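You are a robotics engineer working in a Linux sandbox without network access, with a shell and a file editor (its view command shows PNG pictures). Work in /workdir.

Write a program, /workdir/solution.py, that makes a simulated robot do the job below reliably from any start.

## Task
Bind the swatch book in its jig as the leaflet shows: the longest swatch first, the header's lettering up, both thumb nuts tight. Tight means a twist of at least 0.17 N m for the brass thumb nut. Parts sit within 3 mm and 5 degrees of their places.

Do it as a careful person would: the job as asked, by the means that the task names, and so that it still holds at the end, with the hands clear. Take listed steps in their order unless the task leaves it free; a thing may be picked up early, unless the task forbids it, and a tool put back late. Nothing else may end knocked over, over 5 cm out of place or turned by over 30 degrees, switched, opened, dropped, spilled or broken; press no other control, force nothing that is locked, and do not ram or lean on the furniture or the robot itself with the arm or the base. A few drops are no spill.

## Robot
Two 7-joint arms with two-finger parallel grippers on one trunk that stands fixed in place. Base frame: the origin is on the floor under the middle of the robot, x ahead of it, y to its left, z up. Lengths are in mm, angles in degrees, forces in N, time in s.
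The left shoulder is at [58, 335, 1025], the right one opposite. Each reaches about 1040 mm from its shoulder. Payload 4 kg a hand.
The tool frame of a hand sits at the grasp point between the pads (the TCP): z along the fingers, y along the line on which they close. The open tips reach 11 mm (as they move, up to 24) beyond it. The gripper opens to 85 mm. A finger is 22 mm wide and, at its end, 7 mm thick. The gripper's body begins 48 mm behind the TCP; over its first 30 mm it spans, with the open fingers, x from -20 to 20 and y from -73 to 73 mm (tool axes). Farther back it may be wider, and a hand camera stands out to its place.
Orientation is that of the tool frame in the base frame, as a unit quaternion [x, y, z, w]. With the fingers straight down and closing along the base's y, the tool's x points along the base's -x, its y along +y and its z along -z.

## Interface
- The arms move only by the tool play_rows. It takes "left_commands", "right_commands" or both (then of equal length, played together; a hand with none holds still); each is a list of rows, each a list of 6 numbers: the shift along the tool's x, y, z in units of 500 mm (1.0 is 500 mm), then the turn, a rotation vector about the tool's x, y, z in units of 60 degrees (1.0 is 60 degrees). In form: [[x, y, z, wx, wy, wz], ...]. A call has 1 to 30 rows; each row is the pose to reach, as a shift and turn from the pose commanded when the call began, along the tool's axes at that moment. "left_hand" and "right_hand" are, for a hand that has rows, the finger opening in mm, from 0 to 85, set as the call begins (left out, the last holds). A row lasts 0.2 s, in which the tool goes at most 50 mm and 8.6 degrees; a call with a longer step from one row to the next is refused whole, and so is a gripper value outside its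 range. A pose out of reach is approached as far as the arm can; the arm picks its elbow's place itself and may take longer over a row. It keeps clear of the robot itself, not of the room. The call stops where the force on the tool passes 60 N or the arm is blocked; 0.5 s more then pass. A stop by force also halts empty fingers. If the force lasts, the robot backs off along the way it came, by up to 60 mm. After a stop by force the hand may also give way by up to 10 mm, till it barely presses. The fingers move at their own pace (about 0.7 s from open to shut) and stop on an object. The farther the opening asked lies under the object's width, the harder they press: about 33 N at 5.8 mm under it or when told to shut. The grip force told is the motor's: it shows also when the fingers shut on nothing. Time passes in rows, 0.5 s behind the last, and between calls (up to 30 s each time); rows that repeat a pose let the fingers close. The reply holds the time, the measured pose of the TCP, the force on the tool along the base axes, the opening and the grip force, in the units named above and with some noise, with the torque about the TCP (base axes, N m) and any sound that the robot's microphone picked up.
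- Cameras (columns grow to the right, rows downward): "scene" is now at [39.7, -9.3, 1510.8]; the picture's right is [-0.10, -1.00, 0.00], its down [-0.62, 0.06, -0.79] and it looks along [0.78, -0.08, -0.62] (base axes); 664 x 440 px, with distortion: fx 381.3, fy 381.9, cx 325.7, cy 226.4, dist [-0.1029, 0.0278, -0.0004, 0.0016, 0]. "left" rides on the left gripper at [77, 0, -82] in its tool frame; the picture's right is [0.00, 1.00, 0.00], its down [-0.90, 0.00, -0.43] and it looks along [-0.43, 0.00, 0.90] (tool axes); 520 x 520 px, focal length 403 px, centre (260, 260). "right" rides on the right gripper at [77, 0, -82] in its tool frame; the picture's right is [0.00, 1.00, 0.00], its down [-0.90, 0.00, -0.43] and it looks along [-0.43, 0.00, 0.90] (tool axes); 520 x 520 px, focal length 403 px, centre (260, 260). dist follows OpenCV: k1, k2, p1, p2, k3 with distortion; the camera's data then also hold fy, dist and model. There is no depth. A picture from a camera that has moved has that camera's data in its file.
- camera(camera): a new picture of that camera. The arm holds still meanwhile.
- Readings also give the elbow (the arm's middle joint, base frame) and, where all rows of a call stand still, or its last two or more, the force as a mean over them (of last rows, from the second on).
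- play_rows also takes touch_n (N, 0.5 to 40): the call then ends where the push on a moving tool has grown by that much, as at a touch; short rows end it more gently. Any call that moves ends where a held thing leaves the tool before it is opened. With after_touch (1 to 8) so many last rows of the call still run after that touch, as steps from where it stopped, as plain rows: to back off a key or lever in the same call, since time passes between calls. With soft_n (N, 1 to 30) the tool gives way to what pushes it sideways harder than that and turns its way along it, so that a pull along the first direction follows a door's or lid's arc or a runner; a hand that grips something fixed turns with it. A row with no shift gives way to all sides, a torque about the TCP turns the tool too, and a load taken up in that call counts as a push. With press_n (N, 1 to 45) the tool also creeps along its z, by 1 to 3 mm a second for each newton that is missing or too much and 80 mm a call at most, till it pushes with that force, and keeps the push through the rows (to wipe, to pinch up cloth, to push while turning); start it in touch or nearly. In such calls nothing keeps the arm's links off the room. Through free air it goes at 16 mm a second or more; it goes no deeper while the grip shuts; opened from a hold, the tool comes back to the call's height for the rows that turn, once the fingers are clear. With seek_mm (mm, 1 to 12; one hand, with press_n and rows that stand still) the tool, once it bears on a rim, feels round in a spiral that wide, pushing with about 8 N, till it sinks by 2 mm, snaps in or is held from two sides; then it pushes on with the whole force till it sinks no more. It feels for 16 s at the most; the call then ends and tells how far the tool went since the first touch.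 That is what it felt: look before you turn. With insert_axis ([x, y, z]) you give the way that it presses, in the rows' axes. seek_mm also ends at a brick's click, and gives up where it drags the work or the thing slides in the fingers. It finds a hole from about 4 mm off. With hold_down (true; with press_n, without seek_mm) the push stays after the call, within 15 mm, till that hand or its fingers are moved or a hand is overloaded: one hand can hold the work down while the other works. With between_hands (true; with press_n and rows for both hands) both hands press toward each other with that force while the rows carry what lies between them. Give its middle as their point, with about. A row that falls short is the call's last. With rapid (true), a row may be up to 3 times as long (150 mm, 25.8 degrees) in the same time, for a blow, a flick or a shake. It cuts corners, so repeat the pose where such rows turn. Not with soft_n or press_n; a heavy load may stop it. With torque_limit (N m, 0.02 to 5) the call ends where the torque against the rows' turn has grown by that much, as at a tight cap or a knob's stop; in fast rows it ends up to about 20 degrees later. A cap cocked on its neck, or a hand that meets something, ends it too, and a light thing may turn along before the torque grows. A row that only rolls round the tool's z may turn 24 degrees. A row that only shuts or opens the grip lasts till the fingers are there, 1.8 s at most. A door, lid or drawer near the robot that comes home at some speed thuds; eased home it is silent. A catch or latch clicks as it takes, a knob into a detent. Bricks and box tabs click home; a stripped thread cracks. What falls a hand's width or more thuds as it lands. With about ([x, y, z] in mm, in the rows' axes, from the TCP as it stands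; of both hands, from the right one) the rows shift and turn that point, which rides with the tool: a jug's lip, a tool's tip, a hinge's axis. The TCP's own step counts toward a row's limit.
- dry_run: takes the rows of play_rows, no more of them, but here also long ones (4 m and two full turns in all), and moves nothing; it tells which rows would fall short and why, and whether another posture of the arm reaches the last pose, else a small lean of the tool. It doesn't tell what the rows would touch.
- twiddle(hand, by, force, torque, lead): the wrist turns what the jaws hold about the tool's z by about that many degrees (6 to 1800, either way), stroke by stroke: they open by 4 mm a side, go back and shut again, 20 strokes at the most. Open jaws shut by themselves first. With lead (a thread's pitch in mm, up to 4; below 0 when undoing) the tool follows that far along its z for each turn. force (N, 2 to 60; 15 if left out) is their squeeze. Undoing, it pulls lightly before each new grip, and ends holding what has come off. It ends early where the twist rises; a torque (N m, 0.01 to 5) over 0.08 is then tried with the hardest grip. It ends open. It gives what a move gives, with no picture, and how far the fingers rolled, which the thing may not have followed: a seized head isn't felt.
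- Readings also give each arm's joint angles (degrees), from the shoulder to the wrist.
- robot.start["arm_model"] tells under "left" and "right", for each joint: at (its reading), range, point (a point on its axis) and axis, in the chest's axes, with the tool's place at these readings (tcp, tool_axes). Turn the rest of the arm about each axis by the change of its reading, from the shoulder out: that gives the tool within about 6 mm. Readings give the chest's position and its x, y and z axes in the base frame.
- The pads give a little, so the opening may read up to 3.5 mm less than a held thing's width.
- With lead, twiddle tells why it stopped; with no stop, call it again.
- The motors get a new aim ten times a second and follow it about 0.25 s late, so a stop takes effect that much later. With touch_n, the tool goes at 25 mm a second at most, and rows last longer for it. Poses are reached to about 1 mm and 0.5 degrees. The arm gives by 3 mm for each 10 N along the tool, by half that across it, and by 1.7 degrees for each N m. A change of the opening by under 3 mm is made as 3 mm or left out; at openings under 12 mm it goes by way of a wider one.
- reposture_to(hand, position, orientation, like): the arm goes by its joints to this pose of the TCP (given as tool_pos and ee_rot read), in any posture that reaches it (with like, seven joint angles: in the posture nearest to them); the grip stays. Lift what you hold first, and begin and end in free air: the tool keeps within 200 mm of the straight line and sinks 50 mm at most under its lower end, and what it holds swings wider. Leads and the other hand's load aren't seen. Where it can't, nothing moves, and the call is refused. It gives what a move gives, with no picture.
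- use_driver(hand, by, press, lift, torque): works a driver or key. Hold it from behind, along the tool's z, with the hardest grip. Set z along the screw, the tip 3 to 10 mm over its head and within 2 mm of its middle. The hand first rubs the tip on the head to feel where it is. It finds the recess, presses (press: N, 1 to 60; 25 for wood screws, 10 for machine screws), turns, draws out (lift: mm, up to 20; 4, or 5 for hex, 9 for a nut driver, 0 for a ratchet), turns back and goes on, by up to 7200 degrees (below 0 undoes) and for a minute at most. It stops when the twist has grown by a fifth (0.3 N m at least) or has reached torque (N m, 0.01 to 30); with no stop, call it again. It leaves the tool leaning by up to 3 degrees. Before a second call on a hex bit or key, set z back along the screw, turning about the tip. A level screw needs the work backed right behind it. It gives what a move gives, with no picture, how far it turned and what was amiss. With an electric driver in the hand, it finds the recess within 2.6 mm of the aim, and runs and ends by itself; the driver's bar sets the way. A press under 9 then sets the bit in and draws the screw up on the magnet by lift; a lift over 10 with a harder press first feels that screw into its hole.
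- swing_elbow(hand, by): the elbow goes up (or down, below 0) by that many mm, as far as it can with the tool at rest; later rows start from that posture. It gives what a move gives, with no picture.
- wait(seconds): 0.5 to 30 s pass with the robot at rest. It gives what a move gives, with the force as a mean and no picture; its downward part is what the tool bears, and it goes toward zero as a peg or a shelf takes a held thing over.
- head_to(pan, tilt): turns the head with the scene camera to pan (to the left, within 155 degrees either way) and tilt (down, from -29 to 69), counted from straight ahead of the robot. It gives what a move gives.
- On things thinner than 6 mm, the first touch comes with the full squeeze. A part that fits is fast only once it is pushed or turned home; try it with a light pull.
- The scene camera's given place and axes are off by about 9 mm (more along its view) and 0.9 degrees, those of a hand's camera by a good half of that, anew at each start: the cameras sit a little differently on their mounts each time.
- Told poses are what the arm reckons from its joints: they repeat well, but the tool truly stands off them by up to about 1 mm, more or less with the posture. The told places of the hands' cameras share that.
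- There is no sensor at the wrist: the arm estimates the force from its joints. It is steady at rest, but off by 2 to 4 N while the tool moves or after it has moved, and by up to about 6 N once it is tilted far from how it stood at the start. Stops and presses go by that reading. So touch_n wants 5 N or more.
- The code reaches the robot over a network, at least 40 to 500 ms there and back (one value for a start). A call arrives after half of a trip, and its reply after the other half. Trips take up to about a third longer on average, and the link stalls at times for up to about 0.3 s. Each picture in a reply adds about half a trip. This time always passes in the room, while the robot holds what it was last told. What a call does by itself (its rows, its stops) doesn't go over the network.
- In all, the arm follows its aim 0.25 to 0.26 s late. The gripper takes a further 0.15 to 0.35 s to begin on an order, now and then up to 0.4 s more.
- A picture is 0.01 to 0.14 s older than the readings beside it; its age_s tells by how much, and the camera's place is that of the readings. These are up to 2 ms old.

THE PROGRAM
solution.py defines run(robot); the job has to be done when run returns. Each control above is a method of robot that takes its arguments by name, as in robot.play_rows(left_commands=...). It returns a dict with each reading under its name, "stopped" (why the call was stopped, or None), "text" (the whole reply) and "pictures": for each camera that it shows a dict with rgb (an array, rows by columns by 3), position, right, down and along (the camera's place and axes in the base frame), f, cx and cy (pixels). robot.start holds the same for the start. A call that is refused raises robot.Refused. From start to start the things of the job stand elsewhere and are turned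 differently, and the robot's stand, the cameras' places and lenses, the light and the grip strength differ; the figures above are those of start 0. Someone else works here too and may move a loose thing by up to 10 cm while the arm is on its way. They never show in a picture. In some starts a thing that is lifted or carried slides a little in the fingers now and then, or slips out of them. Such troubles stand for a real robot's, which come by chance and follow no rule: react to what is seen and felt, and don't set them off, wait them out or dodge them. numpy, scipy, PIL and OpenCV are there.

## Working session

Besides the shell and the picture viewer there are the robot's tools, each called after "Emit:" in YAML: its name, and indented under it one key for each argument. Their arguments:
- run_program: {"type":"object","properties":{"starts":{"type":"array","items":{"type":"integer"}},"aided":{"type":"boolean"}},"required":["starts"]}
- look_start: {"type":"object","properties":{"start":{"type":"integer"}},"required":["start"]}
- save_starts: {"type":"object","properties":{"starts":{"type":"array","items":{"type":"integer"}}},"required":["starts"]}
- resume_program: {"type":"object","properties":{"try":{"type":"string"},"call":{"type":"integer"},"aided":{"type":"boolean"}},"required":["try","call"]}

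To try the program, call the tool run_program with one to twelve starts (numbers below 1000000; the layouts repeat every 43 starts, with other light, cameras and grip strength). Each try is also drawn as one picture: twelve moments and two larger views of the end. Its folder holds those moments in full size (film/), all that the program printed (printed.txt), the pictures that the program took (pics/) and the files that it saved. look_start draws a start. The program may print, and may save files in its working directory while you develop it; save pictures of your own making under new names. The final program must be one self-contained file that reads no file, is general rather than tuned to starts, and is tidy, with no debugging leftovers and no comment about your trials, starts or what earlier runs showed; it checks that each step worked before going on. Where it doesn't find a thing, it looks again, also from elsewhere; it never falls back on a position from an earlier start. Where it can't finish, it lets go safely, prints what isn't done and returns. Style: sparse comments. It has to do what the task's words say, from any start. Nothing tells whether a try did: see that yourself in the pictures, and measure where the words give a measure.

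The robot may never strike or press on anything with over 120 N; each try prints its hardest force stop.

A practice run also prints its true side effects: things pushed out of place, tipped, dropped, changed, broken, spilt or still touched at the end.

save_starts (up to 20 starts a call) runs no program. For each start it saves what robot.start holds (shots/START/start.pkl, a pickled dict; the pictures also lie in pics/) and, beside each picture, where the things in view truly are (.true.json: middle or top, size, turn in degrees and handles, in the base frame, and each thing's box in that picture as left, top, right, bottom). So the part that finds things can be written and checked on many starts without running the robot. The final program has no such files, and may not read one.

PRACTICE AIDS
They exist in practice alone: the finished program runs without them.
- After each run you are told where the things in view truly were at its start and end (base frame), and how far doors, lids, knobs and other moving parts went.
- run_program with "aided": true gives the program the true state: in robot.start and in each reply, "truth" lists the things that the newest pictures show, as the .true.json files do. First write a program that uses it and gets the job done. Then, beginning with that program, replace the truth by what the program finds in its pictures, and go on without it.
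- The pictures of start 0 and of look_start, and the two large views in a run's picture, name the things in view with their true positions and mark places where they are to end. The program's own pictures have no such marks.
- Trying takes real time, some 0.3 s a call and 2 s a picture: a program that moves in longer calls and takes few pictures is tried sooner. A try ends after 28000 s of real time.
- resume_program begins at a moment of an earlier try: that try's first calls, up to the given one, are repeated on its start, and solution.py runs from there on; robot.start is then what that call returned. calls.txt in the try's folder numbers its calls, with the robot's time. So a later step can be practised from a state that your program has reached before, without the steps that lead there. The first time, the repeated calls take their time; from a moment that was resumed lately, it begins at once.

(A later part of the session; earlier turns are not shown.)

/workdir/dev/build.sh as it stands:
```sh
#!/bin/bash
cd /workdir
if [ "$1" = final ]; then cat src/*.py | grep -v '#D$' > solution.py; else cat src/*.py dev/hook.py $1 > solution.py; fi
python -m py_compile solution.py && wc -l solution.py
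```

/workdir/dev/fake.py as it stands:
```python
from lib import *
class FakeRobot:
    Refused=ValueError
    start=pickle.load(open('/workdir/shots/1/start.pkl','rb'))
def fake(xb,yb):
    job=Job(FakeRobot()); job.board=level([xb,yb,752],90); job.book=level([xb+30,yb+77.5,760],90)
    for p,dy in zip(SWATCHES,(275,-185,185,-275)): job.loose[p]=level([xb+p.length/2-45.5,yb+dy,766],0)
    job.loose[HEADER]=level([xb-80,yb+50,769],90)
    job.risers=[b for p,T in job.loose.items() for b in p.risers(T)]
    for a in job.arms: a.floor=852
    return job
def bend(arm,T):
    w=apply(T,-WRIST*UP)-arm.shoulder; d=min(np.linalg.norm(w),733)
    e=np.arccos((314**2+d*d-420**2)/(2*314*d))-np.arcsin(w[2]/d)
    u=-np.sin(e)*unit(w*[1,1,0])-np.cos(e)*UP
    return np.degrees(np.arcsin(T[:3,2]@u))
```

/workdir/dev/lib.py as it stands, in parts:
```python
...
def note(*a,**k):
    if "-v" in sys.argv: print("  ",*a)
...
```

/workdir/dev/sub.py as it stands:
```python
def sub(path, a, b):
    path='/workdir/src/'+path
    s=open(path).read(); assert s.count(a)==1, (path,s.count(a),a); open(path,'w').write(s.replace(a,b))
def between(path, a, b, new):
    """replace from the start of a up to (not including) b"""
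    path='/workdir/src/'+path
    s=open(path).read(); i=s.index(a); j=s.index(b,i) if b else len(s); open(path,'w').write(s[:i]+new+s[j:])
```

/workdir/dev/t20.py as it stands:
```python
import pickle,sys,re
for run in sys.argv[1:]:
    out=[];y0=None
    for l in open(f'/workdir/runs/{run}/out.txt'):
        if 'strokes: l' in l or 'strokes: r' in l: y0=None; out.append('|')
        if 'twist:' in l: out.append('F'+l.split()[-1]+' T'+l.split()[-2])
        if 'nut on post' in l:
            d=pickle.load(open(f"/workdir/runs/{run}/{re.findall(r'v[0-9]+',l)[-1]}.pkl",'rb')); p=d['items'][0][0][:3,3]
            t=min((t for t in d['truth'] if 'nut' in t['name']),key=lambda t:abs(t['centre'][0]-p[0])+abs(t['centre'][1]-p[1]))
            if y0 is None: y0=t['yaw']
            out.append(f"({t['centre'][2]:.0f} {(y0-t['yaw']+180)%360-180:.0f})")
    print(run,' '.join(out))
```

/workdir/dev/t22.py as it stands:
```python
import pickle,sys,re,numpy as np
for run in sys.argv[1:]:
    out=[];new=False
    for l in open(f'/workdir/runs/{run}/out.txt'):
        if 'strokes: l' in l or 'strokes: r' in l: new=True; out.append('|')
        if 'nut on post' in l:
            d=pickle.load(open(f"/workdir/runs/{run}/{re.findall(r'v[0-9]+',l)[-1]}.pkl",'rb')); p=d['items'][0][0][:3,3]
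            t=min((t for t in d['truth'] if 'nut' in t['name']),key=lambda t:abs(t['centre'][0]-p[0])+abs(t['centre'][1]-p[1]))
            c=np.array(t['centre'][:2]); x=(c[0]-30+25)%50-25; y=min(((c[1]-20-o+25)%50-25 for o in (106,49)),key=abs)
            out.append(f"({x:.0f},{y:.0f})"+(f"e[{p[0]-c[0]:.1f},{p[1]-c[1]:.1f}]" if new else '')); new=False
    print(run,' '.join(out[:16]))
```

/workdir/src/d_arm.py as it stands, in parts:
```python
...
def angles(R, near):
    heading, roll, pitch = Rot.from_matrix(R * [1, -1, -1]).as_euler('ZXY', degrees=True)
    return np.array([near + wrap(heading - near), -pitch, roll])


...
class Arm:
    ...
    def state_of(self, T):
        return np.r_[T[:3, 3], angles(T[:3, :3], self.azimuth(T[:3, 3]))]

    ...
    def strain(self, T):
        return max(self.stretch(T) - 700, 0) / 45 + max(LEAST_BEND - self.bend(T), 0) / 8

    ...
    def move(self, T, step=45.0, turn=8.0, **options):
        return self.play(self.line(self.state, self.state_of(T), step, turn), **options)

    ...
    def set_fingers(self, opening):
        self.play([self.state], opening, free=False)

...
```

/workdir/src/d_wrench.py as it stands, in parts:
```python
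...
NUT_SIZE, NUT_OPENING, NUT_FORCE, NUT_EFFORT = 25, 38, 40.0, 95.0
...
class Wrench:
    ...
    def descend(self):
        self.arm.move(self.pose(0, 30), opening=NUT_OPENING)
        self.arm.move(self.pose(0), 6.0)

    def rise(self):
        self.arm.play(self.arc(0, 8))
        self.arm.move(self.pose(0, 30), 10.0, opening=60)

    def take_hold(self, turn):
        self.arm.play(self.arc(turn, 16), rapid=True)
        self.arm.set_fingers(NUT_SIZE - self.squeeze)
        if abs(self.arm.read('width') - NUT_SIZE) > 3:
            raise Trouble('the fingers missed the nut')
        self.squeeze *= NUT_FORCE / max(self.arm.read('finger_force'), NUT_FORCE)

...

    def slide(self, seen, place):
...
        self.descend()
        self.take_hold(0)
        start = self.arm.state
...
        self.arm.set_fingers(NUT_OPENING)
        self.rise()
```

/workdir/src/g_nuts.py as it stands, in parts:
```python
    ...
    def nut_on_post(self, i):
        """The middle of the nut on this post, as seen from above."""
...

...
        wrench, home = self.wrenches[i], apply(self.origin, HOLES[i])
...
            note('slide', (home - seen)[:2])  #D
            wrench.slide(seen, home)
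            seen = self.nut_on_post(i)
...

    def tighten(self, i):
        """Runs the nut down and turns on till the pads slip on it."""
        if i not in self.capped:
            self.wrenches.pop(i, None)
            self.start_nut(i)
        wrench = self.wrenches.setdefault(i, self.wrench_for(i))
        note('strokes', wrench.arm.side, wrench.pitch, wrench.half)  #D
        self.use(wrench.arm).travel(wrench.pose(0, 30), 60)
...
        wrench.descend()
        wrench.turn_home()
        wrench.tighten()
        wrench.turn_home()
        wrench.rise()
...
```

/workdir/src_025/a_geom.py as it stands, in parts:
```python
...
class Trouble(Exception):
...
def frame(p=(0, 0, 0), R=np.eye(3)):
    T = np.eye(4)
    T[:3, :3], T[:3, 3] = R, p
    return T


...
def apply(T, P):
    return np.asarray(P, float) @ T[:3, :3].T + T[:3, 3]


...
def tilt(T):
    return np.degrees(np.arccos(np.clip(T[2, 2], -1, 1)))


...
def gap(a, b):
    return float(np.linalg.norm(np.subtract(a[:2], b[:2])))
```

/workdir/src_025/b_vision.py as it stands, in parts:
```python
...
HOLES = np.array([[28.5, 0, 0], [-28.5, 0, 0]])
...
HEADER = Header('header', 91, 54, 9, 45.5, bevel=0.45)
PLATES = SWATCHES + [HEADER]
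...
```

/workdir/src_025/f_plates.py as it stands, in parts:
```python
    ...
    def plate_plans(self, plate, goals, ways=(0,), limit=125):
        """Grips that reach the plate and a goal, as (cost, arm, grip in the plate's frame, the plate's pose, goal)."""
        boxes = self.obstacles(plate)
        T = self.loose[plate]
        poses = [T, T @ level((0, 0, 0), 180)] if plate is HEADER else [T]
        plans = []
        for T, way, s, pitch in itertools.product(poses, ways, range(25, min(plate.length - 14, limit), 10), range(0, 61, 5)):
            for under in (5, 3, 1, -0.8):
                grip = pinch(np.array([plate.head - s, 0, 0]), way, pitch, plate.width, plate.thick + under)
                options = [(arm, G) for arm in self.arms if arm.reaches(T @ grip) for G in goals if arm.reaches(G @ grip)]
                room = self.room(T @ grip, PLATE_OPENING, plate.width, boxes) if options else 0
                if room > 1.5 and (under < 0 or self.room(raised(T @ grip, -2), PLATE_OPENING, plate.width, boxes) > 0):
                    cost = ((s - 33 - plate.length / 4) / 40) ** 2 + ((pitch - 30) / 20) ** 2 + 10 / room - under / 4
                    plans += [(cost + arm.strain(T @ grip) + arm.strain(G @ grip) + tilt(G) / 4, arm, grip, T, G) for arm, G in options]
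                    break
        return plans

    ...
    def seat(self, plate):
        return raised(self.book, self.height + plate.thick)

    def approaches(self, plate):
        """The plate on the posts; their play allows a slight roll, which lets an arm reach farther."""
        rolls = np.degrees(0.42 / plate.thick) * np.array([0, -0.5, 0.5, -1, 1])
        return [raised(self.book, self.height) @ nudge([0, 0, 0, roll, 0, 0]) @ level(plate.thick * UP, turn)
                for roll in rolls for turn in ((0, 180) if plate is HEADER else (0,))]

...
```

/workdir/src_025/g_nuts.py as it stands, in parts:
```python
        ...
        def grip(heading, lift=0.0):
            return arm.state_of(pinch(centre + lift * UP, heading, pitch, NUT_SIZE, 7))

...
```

Emit:
resume_program:
  try: "028_start8"
  call: 1127
  aided: true

```text
start 8: the program ran to its end; ended at 2155 s after 39 calls; force stops 0; side effects: none; picture: runs/037_start8/film.png
truly, at the start (base frame, mm): blue linen swatch middle [750.0, 295.0, 763.0], turned 180.0 degrees; cream linen swatch middle [750.0, -165.0, 763.0], turned 180.0 degrees; red linen swatch middle [750.0, 205.0, 763.0], turned 180.0 degrees; yellow linen swatch middle [750.0, -255.0, 763.0], turned 180.0 degrees; walnut header middle [670.0, 70.0, 764.0], turned -90.0 degrees; brass thumb nut middle [782.0, -314.0, 759.0], turned 3.0 degrees; brass thumb nut middle [659.0, -38.0, 759.0], turned 38.0 degrees
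truly, at the end (base frame, mm): blue linen swatch middle [771.0, 37.0, 763.0], turned -89.0 degrees; cream linen swatch middle [772.0, 54.0, 769.0], turned -89.0 degrees; red linen swatch middle [771.0, 72.0, 775.0], turned -89.0 degrees; yellow linen swatch middle [771.0, 89.0, 781.0], turned -89.0 degrees; walnut header middle [770.0, 105.0, 788.0], turned -89.0 degrees; brass thumb nut middle [771.0, 75.0, 800.0], turned 143.0 degrees; brass thumb nut middle [770.0, 132.0, 800.0], turned -2.0 degrees; swatch book back middle [771.0, 27.0, 778.0], turned -89.0 degrees; binding jig middle [740.0, 28.0, 750.0], turned -89.0 degrees; swatch book leaflet middle [1036.0, 18.0, 873.0], turned -85.0 degrees; tape measure middle [998.0, 296.0, 773.0], turned -74.0 degrees; staple strip middle [1003.0, -259.0, 749.0], turned -75.0 degrees; staple box middle [1009.0, -285.0, 754.0], turned -77.0 degrees; staple strip middle [1013.0, -284.0, 749.0], turned -78.0 degrees
Traceback (most recent call last):
  File "solution.py", line 1643, in run
    try: _run(_N['robot'])
         ~~~~^^^^^^^^^^^^^
  File "solution.py", line 1653, in _run
    job.check_nut(1,1); job.check_nut(1,1)
    ~~~~~~~~~~~~~^^^^^
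  File "solution.py", line 1558, in check_nut
    raise Trouble('the book does not lie in its jig')
<run_path>.Trouble: the book does not lie in its jig
```

```bash
cd /workdir && cat runs/037*/out.txt | cut -c1-220
```

```text
11 t2115 nut on post: [ 2.01  3.87 45.98] 0.34 0.12 [v1]
11 t2115 nut on post: [11.12 12.57 43.15] 0.84 0.77 [v2]
11 t2115 slide: [ 12.57 -11.12]
16 t2124 stop: left ["stopped in row 15 (left hand): the force on the tool changed by as much as was asked; the commanded pose now lies on the row's line, as far along as the tool got"]
21 t2130 nut on post: [-1.24 -0.57 37.85] 0.42 0.16 [v3]
21 t2130 nut on post: [ 7.63  4.97 46.35] 0.83 0.74 [v4]
21 t2130 slide: [ 4.97 -7.63]
26 t2138 stop: left ["stopped in row 10 (left hand): the force on the tool changed by as much as was asked; the commanded pose now lies on the row's line, as far along as the tool got"]
31 t2143 nut on post: [-0.4   1.88 41.74] 0.38 0.14 [v5]
31 t2143 nut on post: [ 8.01 10.51 41.1 ] 0.90 0.82 [v6]
31 t2143 slide: [10.51 -8.01]
36 t2152 stop: left ["stopped in row 10 (left hand): the force on the tool changed by as much as was asked; the commanded pose now lies on the row's line, as far along as the tool got"]
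Traceback (most recent call last):
  File "solution.py", line 1643, in run
    try: _run(_N['robot'])
         ~~~~^^^^^^^^^^^^^
  File "solution.py", line 1653, in _run
    job.check_nut(1,1); job.check_nut(1,1)
    ~~~~~~~~~~~~~^^^^^
  File "solution.py", line 1558, in check_nut
    raise Trouble('the book does not lie in its jig')
<run_path>.Trouble: the book does not lie in its jig
```

```bash
cd /workdir/dev && python - <<'EOF'
from sub import *
between('d_wrench.py','    def slide(',None,'''    def slide(self, seen, place):
        """Draws the book by its nut from where that is seen toward this place."""
        self.seat[:2] = seen[:2]
        self.descend()
        self.take_hold(0)
        start = self.arm.state
        self.arm.move(frame([*(place - seen)[:2], 0]) @ self.arm.aim, 0.5, free=False, touch_n=9)
        self.seat[:2] += (self.arm.state - start)[:2]
        self.arm.set_fingers(NUT_OPENING)
        self.rise()
''')
between('g_nuts.py','    def check_nut(','    def tighten(self, i)','''    def settle_book(self, i):
        """The strokes drag the book about in its jig; this slides it back, and checks that book and nut lie low."""
        wrench, home = self.wrenches[i], apply(self.origin, HOLES[i])
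        seen, too_high = self.nut_on_post(i), wrench.seat[2] + 3.5
        if 1 < gap(seen, home) < 4 or seen[2] > too_high:
            note('slide', (home - seen)[:2])  #D
            wrench.slide(seen, home)
            seen = self.nut_on_post(i)
        if seen[2] > too_high:
            raise Trouble('the nut stands too high')

''')
sub('g_nuts.py',"        self.check_nut(i, 5)\n","        wrench.seat[:2] = self.nut_on_post(i)[:2]\n")
sub('g_nuts.py',"""        if self.check_nut(i, 1)[2] > wrench.seat[2] + 3.5:
            raise Trouble('the nut has not come down on the header')
""","        self.settle_book(i)\n")
EOF
cd .. && dev/build.sh && sed -n '/def wrench_for/,$p' src/g_nuts.py | grep -v '#D'
```

```text
1641 solution.py
    def wrench_for(self, i):
        """The arm and lean for the longest strokes round this post."""
        seat = apply(self.book, HOLES[i] + (self.height + 9) * UP)
        choices = [Wrench(arm, seat, pitch, half)
                   for arm, pitch, half in itertools.product(self.arms, (15, 20, 25, 30, 35), (30, 40, 50, 60, 70))]
        choices = [wrench for wrench in choices if wrench.in_reach()]
        if not choices:
            raise Trouble('the post is out of reach')
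        return min(choices, key=lambda w: w.pitch + 3 * max(w.pitch - 25, 0) - w.half + gap(w.arm.shoulder, seat) / 20)

    def nut_on_post(self, i):
        """The middle of the nut on this post, as seen from above."""
        arm = self.wrenches[i].arm
        arm.rest()
        v = arm.picture()
        for within in (4, 14):
            T = snap([v], nut_edges, frame(self.wrenches[i].centre), grid(span(within, within / 9), span(within, within / 9), span(6, 1.5)))
            T = fit([(v, nut_edges)], T, [2, 2, 3, 0.01, 0.01, 0.01], (5, 3, 2, 1.5))
            if support([v], nut_edges, T) > 0.6 and nut_score([v], [arm.ground], T) > 0.25:
                return T[:3, 3]
        if not self.wrenches[i].twists:
            self.capped.remove(i)
        raise Trouble('the nut is not seen on its post')

    def settle_book(self, i):
        """The strokes drag the book about in its jig; this slides it back, and checks that book and nut lie low."""
        wrench, home = self.wrenches[i], apply(self.origin, HOLES[i])
        seen, too_high = self.nut_on_post(i), wrench.seat[2] + 3.5
        if 1 < gap(seen, home) < 4 or seen[2] > too_high:
            wrench.slide(seen, home)
            seen = self.nut_on_post(i)
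        if seen[2] > too_high:
            raise Trouble('the nut stands too high')

    def tighten(self, i):
        """Runs the nut down and turns on till the pads slip on it."""
        if i not in self.capped:
            self.wrenches.pop(i, None)
            self.start_nut(i)
        wrench = self.wrenches.setdefault(i, self.wrench_for(i))
        self.use(wrench.arm).travel(wrench.pose(0, 30), 60)
        wrench.seat[:2] = self.nut_on_post(i)[:2]
        wrench.descend()
        wrench.turn_home()
        wrench.tighten()
        wrench.turn_home()
        wrench.rise()
        self.settle_book(i)
```

Emit:
run_program:
  starts: [45,19,46,50]
  aided: true

```text
start 45: the program ran to its end; ended at 1423 s after 685 calls; force stops 0; side effects: none; picture: runs/038_start45/film.png
truly, at the start (base frame, mm): blue linen swatch middle [650.0, 145.0, 763.0], turned -180.0 degrees; cream linen swatch middle [650.0, -315.0, 763.0], turned -180.0 degrees; red linen swatch middle [650.0, 55.0, 763.0], turned -180.0 degrees; yellow linen swatch middle [650.0, -405.0, 763.0], turned -180.0 degrees; walnut header middle [570.0, -80.0, 764.0], turned -90.0 degrees; brass thumb nut middle [550.0, -153.0, 759.0], turned 86.0 degrees; brass thumb nut middle [536.0, 20.0, 759.0], turned -35.0 degrees; binding jig middle [650.0, -130.0, 750.0], turned -90.0 degrees; swatch book back middle [680.0, -130.0, 778.0], turned -90.0 degrees
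truly, at the end (base frame, mm): blue linen swatch middle [680.0, -120.0, 763.0], turned -91.0 degrees; cream linen swatch middle [680.0, -103.0, 769.0], turned -91.0 degrees; red linen swatch middle [680.0, -86.0, 775.0], turned -91.0 degrees; yellow linen swatch middle [680.0, -68.0, 781.0], turned -90.0 degrees; walnut header middle [680.0, -53.0, 788.0], turned -91.0 degrees; brass thumb nut middle [680.0, -82.0, 800.0], turned 105.0 degrees; brass thumb nut middle [681.0, -25.0, 800.0], turned -60.0 degrees; seat foam middle [830.0, 550.0, 772.0]; bare seat pad middle [830.0, 550.0, 747.0], turned -94.0 degrees
The swatch book is bound; the nuts hold against about 0.21 and 0.19 N m.

start 19: the program ran to its end; ended at 1462 s after 691 calls; force stops 0; side effects: none; picture: runs/038_start19/film.png
truly, at the start (base frame, mm): blue linen swatch middle [650.0, 245.0, 763.0], turned -180.0 degrees; cream linen swatch middle [650.0, -215.0, 763.0], turned -180.0 degrees; red linen swatch middle [650.0, 155.0, 763.0], turned -180.0 degrees; yellow linen swatch middle [650.0, -305.0, 763.0], turned -180.0 degrees; walnut header middle [570.0, 20.0, 764.0], turned -90.0 degrees; brass thumb nut middle [657.0, -365.0, 759.0], turned -39.0 degrees; brass thumb nut middle [607.0, -383.0, 752.0], turned -1.0 degrees; binding jig middle [650.0, -30.0, 750.0], turned -90.0 degrees; swatch book back middle [680.0, -30.0, 778.0], turned -90.0 degrees
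truly, at the end (base frame, mm): blue linen swatch middle [678.0, -22.0, 763.0], turned -90.0 degrees; cream linen swatch middle [679.0, -4.0, 769.0], turned -90.0 degrees; red linen swatch middle [679.0, 14.0, 775.0], turned -91.0 degrees; yellow linen swatch middle [680.0, 31.0, 781.0], turned -91.0 degrees; walnut header middle [679.0, 45.0, 788.0], turned 90.0 degrees; brass thumb nut middle [680.0, 74.0, 800.0], turned -78.0 degrees; brass thumb nut middle [679.0, 17.0, 800.0], turned 8.0 degrees; seat foam middle [830.0, 650.0, 772.0]; bare seat pad middle [830.0, 650.0, 747.0], turned -94.0 degrees; blue-striped screwdriver middle [602.0, 976.0, 755.0], turned 25.0 degrees
The swatch book is bound; the nuts hold against about 0.20 and 0.14 N m.
The fingers slip too soon to confirm 0.17 N m by feel.

start 46: the program ran to its end; ended at 1270 s after 677 calls; force stops 0; side effects: none; picture: runs/038_start46/film.png
truly, at the start (base frame, mm): blue linen swatch middle [650.0, 295.0, 763.0], turned 180.0 degrees; cream linen swatch middle [650.0, -165.0, 763.0], turned 180.0 degrees; red linen swatch middle [650.0, 205.0, 763.0], turned 180.0 degrees; yellow linen swatch middle [650.0, -255.0, 763.0], turned 180.0 degrees; walnut header middle [570.0, 70.0, 764.0], turned -90.0 degrees; brass thumb nut middle [489.0, -27.0, 749.0], turned 168.0 degrees; brass thumb nut middle [617.0, -56.0, 759.0], turned 91.0 degrees; binding jig middle [650.0, 20.0, 750.0], turned -90.0 degrees; swatch book back middle [680.0, 20.0, 778.0], turned -90.0 degrees
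truly, at the end (base frame, mm): blue linen swatch middle [680.0, 28.0, 763.0], turned -91.0 degrees; cream linen swatch middle [680.0, 46.0, 769.0], turned -91.0 degrees; red linen swatch middle [680.0, 64.0, 775.0], turned -91.0 degrees; yellow linen swatch middle [680.0, 81.0, 781.0], turned -90.0 degrees; walnut header middle [680.0, 96.0, 788.0], turned 89.0 degrees; brass thumb nut middle [680.0, 67.0, 800.0], turned -111.0 degrees; brass thumb nut middle [681.0, 124.0, 800.0], turned 118.0 degrees; seat foam middle [830.0, 700.0, 772.0]; bare seat pad middle [830.0, 700.0, 747.0], turned -94.0 degrees
The swatch book is bound; the nuts hold against about 0.23 and 0.21 N m.

start 50: the program ran to its end; ended at 1402 s after 722 calls; force stops 0; side effects: none; picture: runs/038_start50/film.png
truly, at the start (base frame, mm): blue linen swatch middle [700.0, 145.0, 763.0], turned 180.0 degrees; cream linen swatch middle [700.0, -315.0, 763.0], turned 180.0 degrees; red linen swatch middle [700.0, 55.0, 763.0], turned 180.0 degrees; yellow linen swatch middle [700.0, -405.0, 763.0], turned 180.0 degrees; walnut header middle [620.0, -80.0, 764.0], turned -90.0 degrees; brass thumb nut middle [695.0, -467.0, 759.0], turned -2.0 degrees; brass thumb nut middle [540.0, -188.0, 751.0], turned 75.0 degrees; binding jig middle [700.0, -130.0, 750.0], turned -90.0 degrees; swatch book back middle [730.0, -130.0, 778.0], turned -90.0 degrees
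truly, at the end (base frame, mm): blue linen swatch middle [730.0, -122.0, 763.0], turned -91.0 degrees; cream linen swatch middle [731.0, -104.0, 769.0], turned -91.0 degrees; red linen swatch middle [731.0, -87.0, 775.0], turned -91.0 degrees; yellow linen swatch middle [731.0, -69.0, 781.0], turned -91.0 degrees; walnut header middle [730.0, -54.0, 788.0], turned -91.0 degrees; brass thumb nut middle [731.0, -83.0, 800.0], turned 12.0 degrees; brass thumb nut middle [732.0, -26.0, 800.0], turned 37.0 degrees
The swatch book is bound; the nuts hold against about 0.35 and 0.38 N m.
```

```bash
cd /workdir && R="038_start45 038_start19 038_start46 038_start50"; python dev/t20.py $R; python dev/t22.py $R; for r in $R; do echo $r; grep "TROUBLE\|stop:\|SOUND\|Error\|strokes: [lr]\|slide:" runs/$r/out.txt | cut -c1-110; done
```

```text
038_start45 | (806 0) F23.00 T0.22 F22.30 T0.20 (800 21) (800 21) | (806 0) F23.00 T0.19 F23.50 T0.19 (800 28) (800 28)
038_start19 | (806 0) F30.80 T0.21 F33.90 T0.19 (800 24) | (806 0) F30.80 T0.14 F29.60 T0.13 (800 28) (800 28)
038_start46 | (806 0) F31.30 T0.29 F31.80 T0.18 (800 29) (800 29) | (806 0) F31.60 T0.22 F32.20 T0.20 (800 35) (800 35)
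038_start50 | (806 0) F35.40 T0.36 F36.30 T0.35 (800 45) (800 45) | (806 0) F37.70 T0.41 F37.00 T0.36 (800 46) (800 46)
038_start45 | (0,-1)e[-1.5,-0.9] (1,-2) (0,-1) | (-1,0)e[-0.7,-0.8] (1,-1) (0,-1)
038_start19 | (-1,-1)e[0.3,0.4] (0,-3) | (0,-2)e[-0.1,-0.4] (-1,-3) (-1,-2)
038_start46 | (0,-1)e[-0.7,0.3] (1,-3) (0,-2) | (-1,-2)e[-0.1,0.1] (0,-3) (0,-2)
038_start50 | (0,-1)e[-0.6,-0.1] (1,-2) (1,-1) | (1,-1)e[-1.0,-0.4] (1,-2) (1,-2)
038_start45
258 t372 strokes: right 15 70
434 t839 slide: [-1.21  1.73]
492 t923 strokes: right 15 70
671 t1400 slide: [-0.25  0.98]
038_start19
265 t411 strokes: left 15 70
505 t966 strokes: left 15 70
677 t1436 slide: [0.6  1.88]
038_start46
259 t370 strokes: left 15 70
424 t763 slide: [-0.51  1.25]
501 t863 strokes: left 15 70
663 t1249 slide: [0.07 1.89]
038_start50
250 t373 stop: right ['stopped in row 3 (right hand): the held thing left the tool; the commanded pose is now 
250 t373 TROUBLE: it slipped out of the fingers
329 t489 strokes: right 15 70
492 t892 slide: [-1.13  0.78]
546 t970 strokes: right 15 70
708 t1380 slide: [-0.29  1.32]
```

```bash
cd /workdir/dev && python - <<'EOF'
from sub import *
sub('f_plates.py',"""                    plans += [(cost + arm.strain(T @ grip) + arm.strain(G @ grip) + tilt(G) / 4, arm, grip, T, G) for arm, G in options]
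""","""                    for arm, G in options:
                        effort = arm.strain(T @ grip) + arm.strain(G @ grip) + tilt(G) / 4 - 4 * G[:3, 0] @ T[:3, 0]
                        plans.append((cost + effort, arm, grip, T, G))
""")
EOF
cd .. && dev/build.sh && cd dev && cat > t21.py <<'EOF'
from fake import *
for xb in (650,700,750):
  for yb in (70,20,-30,-80,-130,-180,-230):
    job=fake(xb,yb); out=[]
    for p in PLATES:
        if p is HEADER:
            P=sorted(job.plate_plans(p,job.approaches(p)),key=lambda q:q[0])
            def d(q): c,arm,grip,T,G=q; return f'{arm.side[0]}{angles(grip[:3,:3],0)[1]:.0f}/{p.head-grip[0,3]:.0f} c{c+4*G[:3,0]@T[:3,0]:.1f} t{tilt(G):.0f} b{min(arm.bend(T@grip),arm.bend(G@grip)):.0f} h{arm.state_of(T@grip)[3]:.0f}>{arm.state_of(G@grip)[3]:.0f}'
            out=[d(P[0])]+[d(q) for q in P if q[4][:3,0]@q[3][:3,0]<0][:1]
        del job.loose[p]; job.stack.append(p)
    print(xb,yb,' | '.join(out))
EOF
python t21.py; grep -h "plan: .*header\|plan: header" ../runs/038*/out.txt | cut -c1-150
```

```text
1643 solution.py
650 70 l30/49 c-0.5 t0 b29 h-90>-90 | l30/49 c-0.5 t0 b45 h90>-90
650 20 r30/49 c-0.5 t0 b27 h90>90 | l30/49 c-0.5 t0 b44 h90>-90
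650 -30 r30/49 c-0.5 t0 b27 h90>90 | l30/49 c-0.5 t0 b43 h90>-90
650 -80 r30/49 c-0.5 t0 b27 h90>90 | r30/49 c-0.5 t0 b44 h-90>90
650 -130 r30/49 c-0.5 t0 b28 h90>90 | r30/49 c-0.5 t0 b43 h-90>90
650 -180 r30/49 c-0.5 t0 b30 h90>90 | r30/49 c-0.5 t0 b44 h-90>90
650 -230 r30/49 c-0.5 t0 b32 h90>90 | r30/49 c-0.5 t0 b46 h-90>90
700 70 l30/49 c-0.5 t0 b35 h-90>-90 | l30/49 c-0.5 t0 b52 h90>-90
700 20 l30/49 c-0.5 t0 b34 h-90>-90 | l30/49 c-0.5 t0 b51 h90>-90
700 -30 l30/49 c-0.5 t0 b33 h-90>-90 | l20/48 c-0.2 t0 b62 h90>-90
700 -80 r30/49 c-0.5 t0 b33 h90>90 | r25/49 c-0.2 t0 b57 h-90>90
700 -130 r30/49 c-0.5 t0 b34 h90>90 | r30/49 c-0.5 t0 b51 h-90>90
700 -180 r30/49 c-0.5 t0 b36 h90>90 | r30/49 c-0.5 t0 b51 h-90>90
700 -230 r30/49 c-0.5 t0 b38 h90>90 | r30/49 c-0.5 t0 b52 h-90>90
750 70 l35/50 c0.0 t0 b38 h-90>-90 | l25/49 c0.3 t1 b62 h90>-90
750 20 l35/50 c0.1 t0 b37 h-90>-90 | l20/48 c1.2 t3 b66 h90>-90
750 -30 l40/61 c0.3 t0 b32 h-90>-90
750 -80 r40/61 c0.7 t1 b32 h90>90
750 -130 r40/61 c0.3 t0 b34 h90>90 | r30/29 c2.4 t3 b57 h-90>90
750 -180 r35/50 c0.0 t0 b39 h90>90 | r30/49 c0.4 t1 b57 h-90>90
750 -230 r30/49 c-0.0 t0 b44 h90>90 | r30/49 c-0.0 t0 b59 h-90>90
189 t294 plan: header left [-3.89  0.    9.11] [ 0. 30. -0.] 0.00 68.26
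170 t247 plan: header right [-3.35  0.   11.11] [ 0. 30. -0.] 0.00 27.27
181 t258 plan: header left [-3.89  0.    9.11] [ 0. 30. -0.] 0.00 65.95
178 t254 plan: header right [-3.22  0.    9.07] [ 0. 25.  0.] 0.00 37.42
```

Emit:
run_program:
  starts: [47,48,49,52,53,54]
  aided: true

```text
start 47: the program ran to its end; ended at 1385 s after 683 calls; force stops 0; side effects: none; picture: runs/039_start47/film.png
truly, at the start (base frame, mm): blue linen swatch middle [700.0, 195.0, 763.0], turned -180.0 degrees; cream linen swatch middle [700.0, -265.0, 763.0], turned -180.0 degrees; red linen swatch middle [700.0, 105.0, 763.0], turned -180.0 degrees; yellow linen swatch middle [700.0, -355.0, 763.0], turned -180.0 degrees; walnut header middle [620.0, -30.0, 764.0], turned -90.0 degrees; brass thumb nut middle [558.0, -76.0, 759.0], turned 110.0 degrees; brass thumb nut middle [569.0, -206.0, 759.0], turned 36.0 degrees; binding jig middle [700.0, -80.0, 750.0], turned -90.0 degrees
truly, at the end (base frame, mm): blue linen swatch middle [729.0, -71.0, 763.0], turned -90.0 degrees; cream linen swatch middle [730.0, -54.0, 769.0], turned -91.0 degrees; red linen swatch middle [731.0, -36.0, 775.0], turned -91.0 degrees; yellow linen swatch middle [730.0, -19.0, 781.0], turned -91.0 degrees; walnut header middle [730.0, -3.0, 788.0], turned -90.0 degrees; brass thumb nut middle [731.0, 25.0, 800.0], turned 10.0 degrees; brass thumb nut middle [730.0, -32.0, 800.0], turned 28.0 degrees; blue-striped screwdriver middle [652.0, 926.0, 755.0], turned 25.0 degrees
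truly, parts that move: yellow air stapler magazine slide slides from 0 (shut) to 110 (open) mm: 0 at the start, 0 to 0 on the way, 0 at the end
The swatch book is bound; the nuts hold against about 0.39 and 0.36 N m.

start 48: the program ran to its end; ended at 1306 s after 708 calls; force stops 0; side effects: none; picture: runs/039_start48/film.png
truly, at the start (base frame, mm): blue linen swatch middle [750.0, 195.0, 763.0], turned 180.0 degrees; cream linen swatch middle [750.0, -265.0, 763.0], turned 180.0 degrees; red linen swatch middle [750.0, 105.0, 763.0], turned 180.0 degrees; yellow linen swatch middle [750.0, -355.0, 763.0], turned 180.0 degrees; walnut header middle [670.0, -30.0, 764.0], turned -90.0 degrees; brass thumb nut middle [640.0, 118.0, 759.0], turned 127.0 degrees; brass thumb nut middle [654.0, -383.0, 759.0], turned 8.0 degrees; binding jig middle [750.0, -80.0, 750.0], turned -90.0 degrees; swatch book back middle [780.0, -80.0, 778.0], turned -90.0 degrees
truly, at the end (base frame, mm): blue linen swatch middle [780.0, -72.0, 763.0], turned -91.0 degrees; cream linen swatch middle [780.0, -55.0, 769.0], turned -90.0 degrees; red linen swatch middle [781.0, -37.0, 775.0], turned -90.0 degrees; yellow linen swatch middle [781.0, -19.0, 781.0], turned -90.0 degrees; walnut header middle [781.0, -5.0, 788.0], turned -91.0 degrees; brass thumb nut middle [781.0, 24.0, 800.0], turned 116.0 degrees; brass thumb nut middle [780.0, -33.0, 800.0], turned -41.0 degrees; yellow air stapler magazine slide middle [415.0, 818.0, 762.0], slid to 0.0 (shut 0.0, open 110.0); yellow air stapler middle [433.0, 881.0, 762.0], turned -82.0 degrees; blue-striped screwdriver middle [702.0, 926.0, 755.0], turned 25.0 degrees
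truly, parts that move: yellow air stapler magazine slide slides from 0 (shut) to 110 (open) mm: 0 at the start, 0 to 0 on the way, 0 at the end
The swatch book is bound; the nuts hold against about 0.20 and 0.26 N m.

start 49: the program ran to its end; ended at 1479 s after 662 calls; force stops 0; side effects: none; picture: runs/039_start49/film.png
truly, at the start (base frame, mm): blue linen swatch middle [650.0, 295.0, 763.0], turned 180.0 degrees; cream linen swatch middle [650.0, -165.0, 763.0], turned 180.0 degrees; red linen swatch middle [650.0, 205.0, 763.0], turned 180.0 degrees; yellow linen swatch middle [650.0, -255.0, 763.0], turned 180.0 degrees; walnut header middle [570.0, 70.0, 764.0], turned -90.0 degrees; brass thumb nut middle [524.0, -188.0, 759.0], turned -33.0 degrees; brass thumb nut middle [547.0, -235.0, 759.0], turned 32.0 degrees; binding jig middle [650.0, 20.0, 750.0], turned -90.0 degrees; swatch book back middle [680.0, 20.0, 778.0], turned -90.0 degrees
truly, at the end (base frame, mm): blue linen swatch middle [680.0, 29.0, 763.0], turned -90.0 degrees; cream linen swatch middle [680.0, 46.0, 769.0], turned -90.0 degrees; red linen swatch middle [680.0, 64.0, 775.0], turned -91.0 degrees; yellow linen swatch middle [681.0, 81.0, 781.0], turned -90.0 degrees; walnut header middle [680.0, 95.0, 788.0], turned -91.0 degrees; brass thumb nut middle [681.0, 124.0, 800.0], turned -44.0 degrees; brass thumb nut middle [681.0, 67.0, 800.0], turned -41.0 degrees; seat foam middle [830.0, 700.0, 772.0]; bare seat pad middle [830.0, 700.0, 747.0], turned -94.0 degrees
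The swatch book is bound; the nuts hold against about 0.26 and 0.26 N m.

start 52: the program ran to its end; ended at 1409 s after 692 calls; force stops 0; side effects: none; picture: runs/039_start52/film.png
truly, at the start (base frame, mm): blue linen swatch middle [650.0, 195.0, 763.0], turned 180.0 degrees; cream linen swatch middle [650.0, -265.0, 763.0], turned 180.0 degrees; red linen swatch middle [650.0, 105.0, 763.0], turned 180.0 degrees; yellow linen swatch middle [650.0, -355.0, 763.0], turned 180.0 degrees; walnut header middle [570.0, -30.0, 764.0], turned -90.0 degrees; brass thumb nut middle [501.0, -26.0, 759.0], turned -27.0 degrees; brass thumb nut middle [596.0, -207.0, 759.0], turned -80.0 degrees; binding jig middle [650.0, -80.0, 750.0], turned -90.0 degrees; swatch book back middle [680.0, -80.0, 778.0], turned -90.0 degrees
truly, at the end (base frame, mm): blue linen swatch middle [680.0, -72.0, 763.0], turned -91.0 degrees; cream linen swatch middle [679.0, -53.0, 769.0], turned -91.0 degrees; red linen swatch middle [680.0, -36.0, 775.0], turned -90.0 degrees; yellow linen swatch middle [680.0, -18.0, 781.0], turned -91.0 degrees; walnut header middle [680.0, -4.0, 788.0], turned -91.0 degrees; brass thumb nut middle [681.0, 25.0, 800.0], turned -145.0 degrees; brass thumb nut middle [680.0, -32.0, 800.0], turned -116.0 degrees; blue-striped screwdriver middle [602.0, 926.0, 755.0], turned 25.0 degrees; seat foam middle [830.0, 600.0, 772.0]; yellow air stapler middle [333.0, 881.0, 762.0], turned -82.0 degrees; bare seat pad middle [830.0, 600.0, 747.0], turned -94.0 degrees
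truly, parts that move: yellow air stapler magazine slide slides from 0 (shut) to 110 (open) mm: 0 at the start, 0 to 0 on the way, 0 at the end
The swatch book is bound; the nuts hold against about 0.31 and 0.41 N m.

start 53: the program ran to its end; ended at 570 s after 446 calls; force stops 0; side effects: none; picture: runs/039_start53/film.png
truly, at the start (base frame, mm): blue linen swatch middle [700.0, 245.0, 763.0], turned -180.0 degrees; cream linen swatch middle [700.0, -215.0, 763.0], turned -180.0 degrees; red linen swatch middle [700.0, 155.0, 763.0], turned -180.0 degrees; yellow linen swatch middle [700.0, -305.0, 763.0], turned -180.0 degrees; walnut header middle [620.0, 20.0, 764.0], turned -90.0 degrees; brass thumb nut middle [670.0, -119.0, 759.0], turned 81.0 degrees; brass thumb nut middle [558.0, -29.0, 759.0], turned 2.0 degrees
truly, at the end (base frame, mm): blue linen swatch middle [729.0, -21.0, 763.0], turned -90.0 degrees; cream linen swatch middle [729.0, -3.0, 769.0], turned -90.0 degrees; red linen swatch middle [730.0, 14.0, 775.0], turned -90.0 degrees; yellow linen swatch middle [730.0, 31.0, 781.0], turned -90.0 degrees; walnut header middle [729.0, 46.0, 788.0], turned -90.0 degrees; brass thumb nut middle [670.0, -119.0, 759.0], turned 81.0 degrees; brass thumb nut middle [729.0, 75.0, 806.0], turned -47.0 degrees
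Not done: tighten the outer nut, tighten the inner nut (a pose was out of reach).

start 54: the program ran to its end; ended at 1231 s after 650 calls; force stops 0; side effects: none; picture: runs/039_start54/film.png
truly, at the start (base frame, mm): blue linen swatch middle [650.0, 145.0, 763.0], turned 180.0 degrees; cream linen swatch middle [650.0, -315.0, 763.0], turned 180.0 degrees; red linen swatch middle [650.0, 55.0, 763.0], turned 180.0 degrees; yellow linen swatch middle [650.0, -405.0, 763.0], turned 180.0 degrees; walnut header middle [570.0, -80.0, 764.0], turned -90.0 degrees; brass thumb nut middle [516.0, 41.0, 759.0], turned 137.0 degrees; brass thumb nut middle [488.0, -73.0, 749.0], turned -53.0 degrees; binding jig middle [650.0, -130.0, 750.0], turned -90.0 degrees; swatch book back middle [680.0, -130.0, 778.0], turned -90.0 degrees
truly, at the end (base frame, mm): blue linen swatch middle [679.0, -121.0, 763.0], turned -91.0 degrees; cream linen swatch middle [680.0, -103.0, 769.0], turned -91.0 degrees; red linen swatch middle [679.0, -85.0, 775.0], turned -91.0 degrees; yellow linen swatch middle [679.0, -68.0, 781.0], turned -91.0 degrees; walnut header middle [679.0, -54.0, 788.0], turned -90.0 degrees; brass thumb nut middle [680.0, -25.0, 800.0], turned 94.0 degrees; brass thumb nut middle [680.0, -82.0, 800.0], turned -79.0 degrees; seat foam middle [830.0, 550.0, 772.0]; bare seat pad middle [830.0, 550.0, 747.0], turned -94.0 degrees
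The swatch book is bound; the nuts hold against about 0.39 and 0.42 N m.
```

```bash
cd /workdir && cat > dev/rep.sh <<'EOF'
#!/bin/bash
cd /workdir
for d in runs/$1_start*; do r=${d#runs/}; python dev/t20.py $r; grep "TROUBLE\|SOUND\|Error\|untangle\|stand up" $d/out.txt | sed 's/np.float64//g; s/  */ /g' | cut -c1-110; done
EOF
chmod +x dev/rep.sh; dev/rep.sh 039
```

```text
039_start47 | (806 0) F43.40 T0.45 F36.50 T0.34 (800 48) (800 48) | (806 0) F43.20 T0.39 F36.60 T0.33 (800 49) (800 49)
178 t269 TROUBLE: its lettering is not up
039_start48 | (806 0) F33.90 T0.24 F33.70 T0.16 (800 27) (800 27) | (806 0) F33.60 T0.29 F33.60 T0.24 (800 32)
191 t261 TROUBLE: it slipped out of the fingers
039_start49 | (806 0) F36.70 T0.27 F36.90 T0.25 (800 35) (800 35) | (806 0) F36.30 T0.29 F36.60 T0.24 (800 38) (800 38)
039_start52 | (806 0) F37.60 T0.35 F37.50 T0.28 (800 42) | (806 0) F38.00 T0.43 F37.40 T0.38 (800 45) (800 45)
50 t86 TROUBLE: it slipped out of the fingers
039_start53 | (806 0) | (806 0) | (806 0) | (806 0) | (806 0) | (806 0) | (806 0) | (806 0) | (806 0)
287 t396 TROUBLE: a pose was out of reach
305 t415 TROUBLE: a pose was out of reach
323 t434 TROUBLE: a pose was out of reach
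341 t453 TROUBLE: a pose was out of reach
359 t472 TROUBLE: a pose was out of reach
377 t492 TROUBLE: a pose was out of reach
395 t512 TROUBLE: a pose was out of reach
413 t531 TROUBLE: a pose was out of reach
431 t550 TROUBLE: a pose was out of reach
039_start54 | (806 0) F39.20 T0.37 F38.70 T0.42 (800 40) (800 40) | (806 0) F38.80 T0.44 F38.50 T0.40 (800 44) (800 44)
```

```bash
cd /workdir && sed -n '/nut down/,$p' runs/039_start53/out.txt | sed 's/  */ /g' | cut -c1-420 | head -16; sed -n 274,290p runs/039_start53/calls.txt | tr '\n' ';'; grep -B1 -A2 "lettering" runs/039_start48/out.txt | cut -c1-150; grep "hover: header" runs/03[389]*/out.txt | sed 's/.*\]\s\([0-9.]*\) \[v.*/\1/' | tr '\n' ' '; grep "hand: header" runs/03[389]*/out.txt | awk '{print $(NF-1)}' | sort | head -8 | tr '\n' ' '
```

```text
273 t372 nut down: 4.90 [1.0, -0.2, 2.1]
276 t375 strokes: left 15 70
278 t382 swing: right 30.14 23.69 [-4.6, 34.7, 50.5, 71.2, -26.1, 85.4, 21.9]
279 t384 swung: [268.0, -393.1, 1385.0] [-15.1, 30.7, 29.1, 70.8, -14.5, 82.0, 12.9] [ 0.4 -0.4 -0.15 0.01 0.06 -0.05] head pan, tilt: [-1.7, 49.0]
281 t389 swing: left 64.61 97.50 [175.3, -69.8, 108.6, 59.4, 70.7, 72.3, -30.8]
282 t390 swung: [451.9, 348.8, 1175.9] [175.2, -69.7, 108.6, 59.5, 70.7, 72.2, -30.8] [-0.01 0.12 0.16 -0.02 0.04 0.02] head pan, tilt: [-1.7, 49.0]
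284 t391 nut on post: [ 0.92 0.48 46.42] 0.91 0.86 [v39]
287 t396 stop: left ['left hand out of reach, approached as far as the arm can: row 2 (row 2: joint 1 at its end (1 is at the shoulder); short by 3.0 mm and 14.0 degrees)']
287 t396 TROUBLE: a pose was out of reach
291 t400 stop: left ['left hand out of reach, approached as far as the arm can: row 1 (row 1: joint 1 at its end (1 is at the shoulder); short by 9.0 mm and 0.0 degrees)']
295 t404 stop: left ['left hand out of reach, approached as far as the arm can: row 1 (row 1: joint 1 at its end (1 is at the shoulder); short by 8.0 mm and 0.0 degrees)']
297 t406 strokes: left 15 70
297 t406 swing: left 79.77 141.33 [175.4, -76.0, 94.9, 60.3, 86.9, 82.5, -49.5]
298 t407 swung: [466.0, 350.1, 1131.8] [175.4, -76.0, 94.9, 60.3, 86.9, 82.5, -49.5] [-0.1 0.01 -0.03 -0. -0. -0. ] head pan, tilt: [-1.7, 49.0]
299 t408 swing: left 81.85 147.47 [174.0, -76.8, 92.9, 60.1, 85.6, 81.3, -34.0]
300 t410 swung: [451.0, 347.8, 1180.0] [175.3, -69.1, 109.8, 60.0, 70.0, 71.3, -31.4] [ 0.28 0.18 0.19 0.03 0.15 -0.15] head pan, tilt: [-1.7, 49.0]
274 373.2 s play_rows;275 374.2 s play_rows;276 375.3 s play_rows;277 378.3 s play_rows;278 382.1 s play_rows;279 383.7 s swing_elbow;280 386.6 s play_rows;281 389.4 s play_rows;282 390.2 s swing_elbow;283 391.3 s wait;284 391.4 s camera;285 392.8 s play_rows;286 394.6 s play_rows;287 396.0 s play_rows;288 397.1 s wait;289 398.2 s play_rows;290 399.2 s play_rows;0.60 0.97 0.99 0.92 0.95 0.59 0.57 0.95 0.53 0.94 0.94 0.98 0.57 0.92 1.00 0.97 0.92 0.93 0.94 0.95 0.95 0.95 0.95 0.95 
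```

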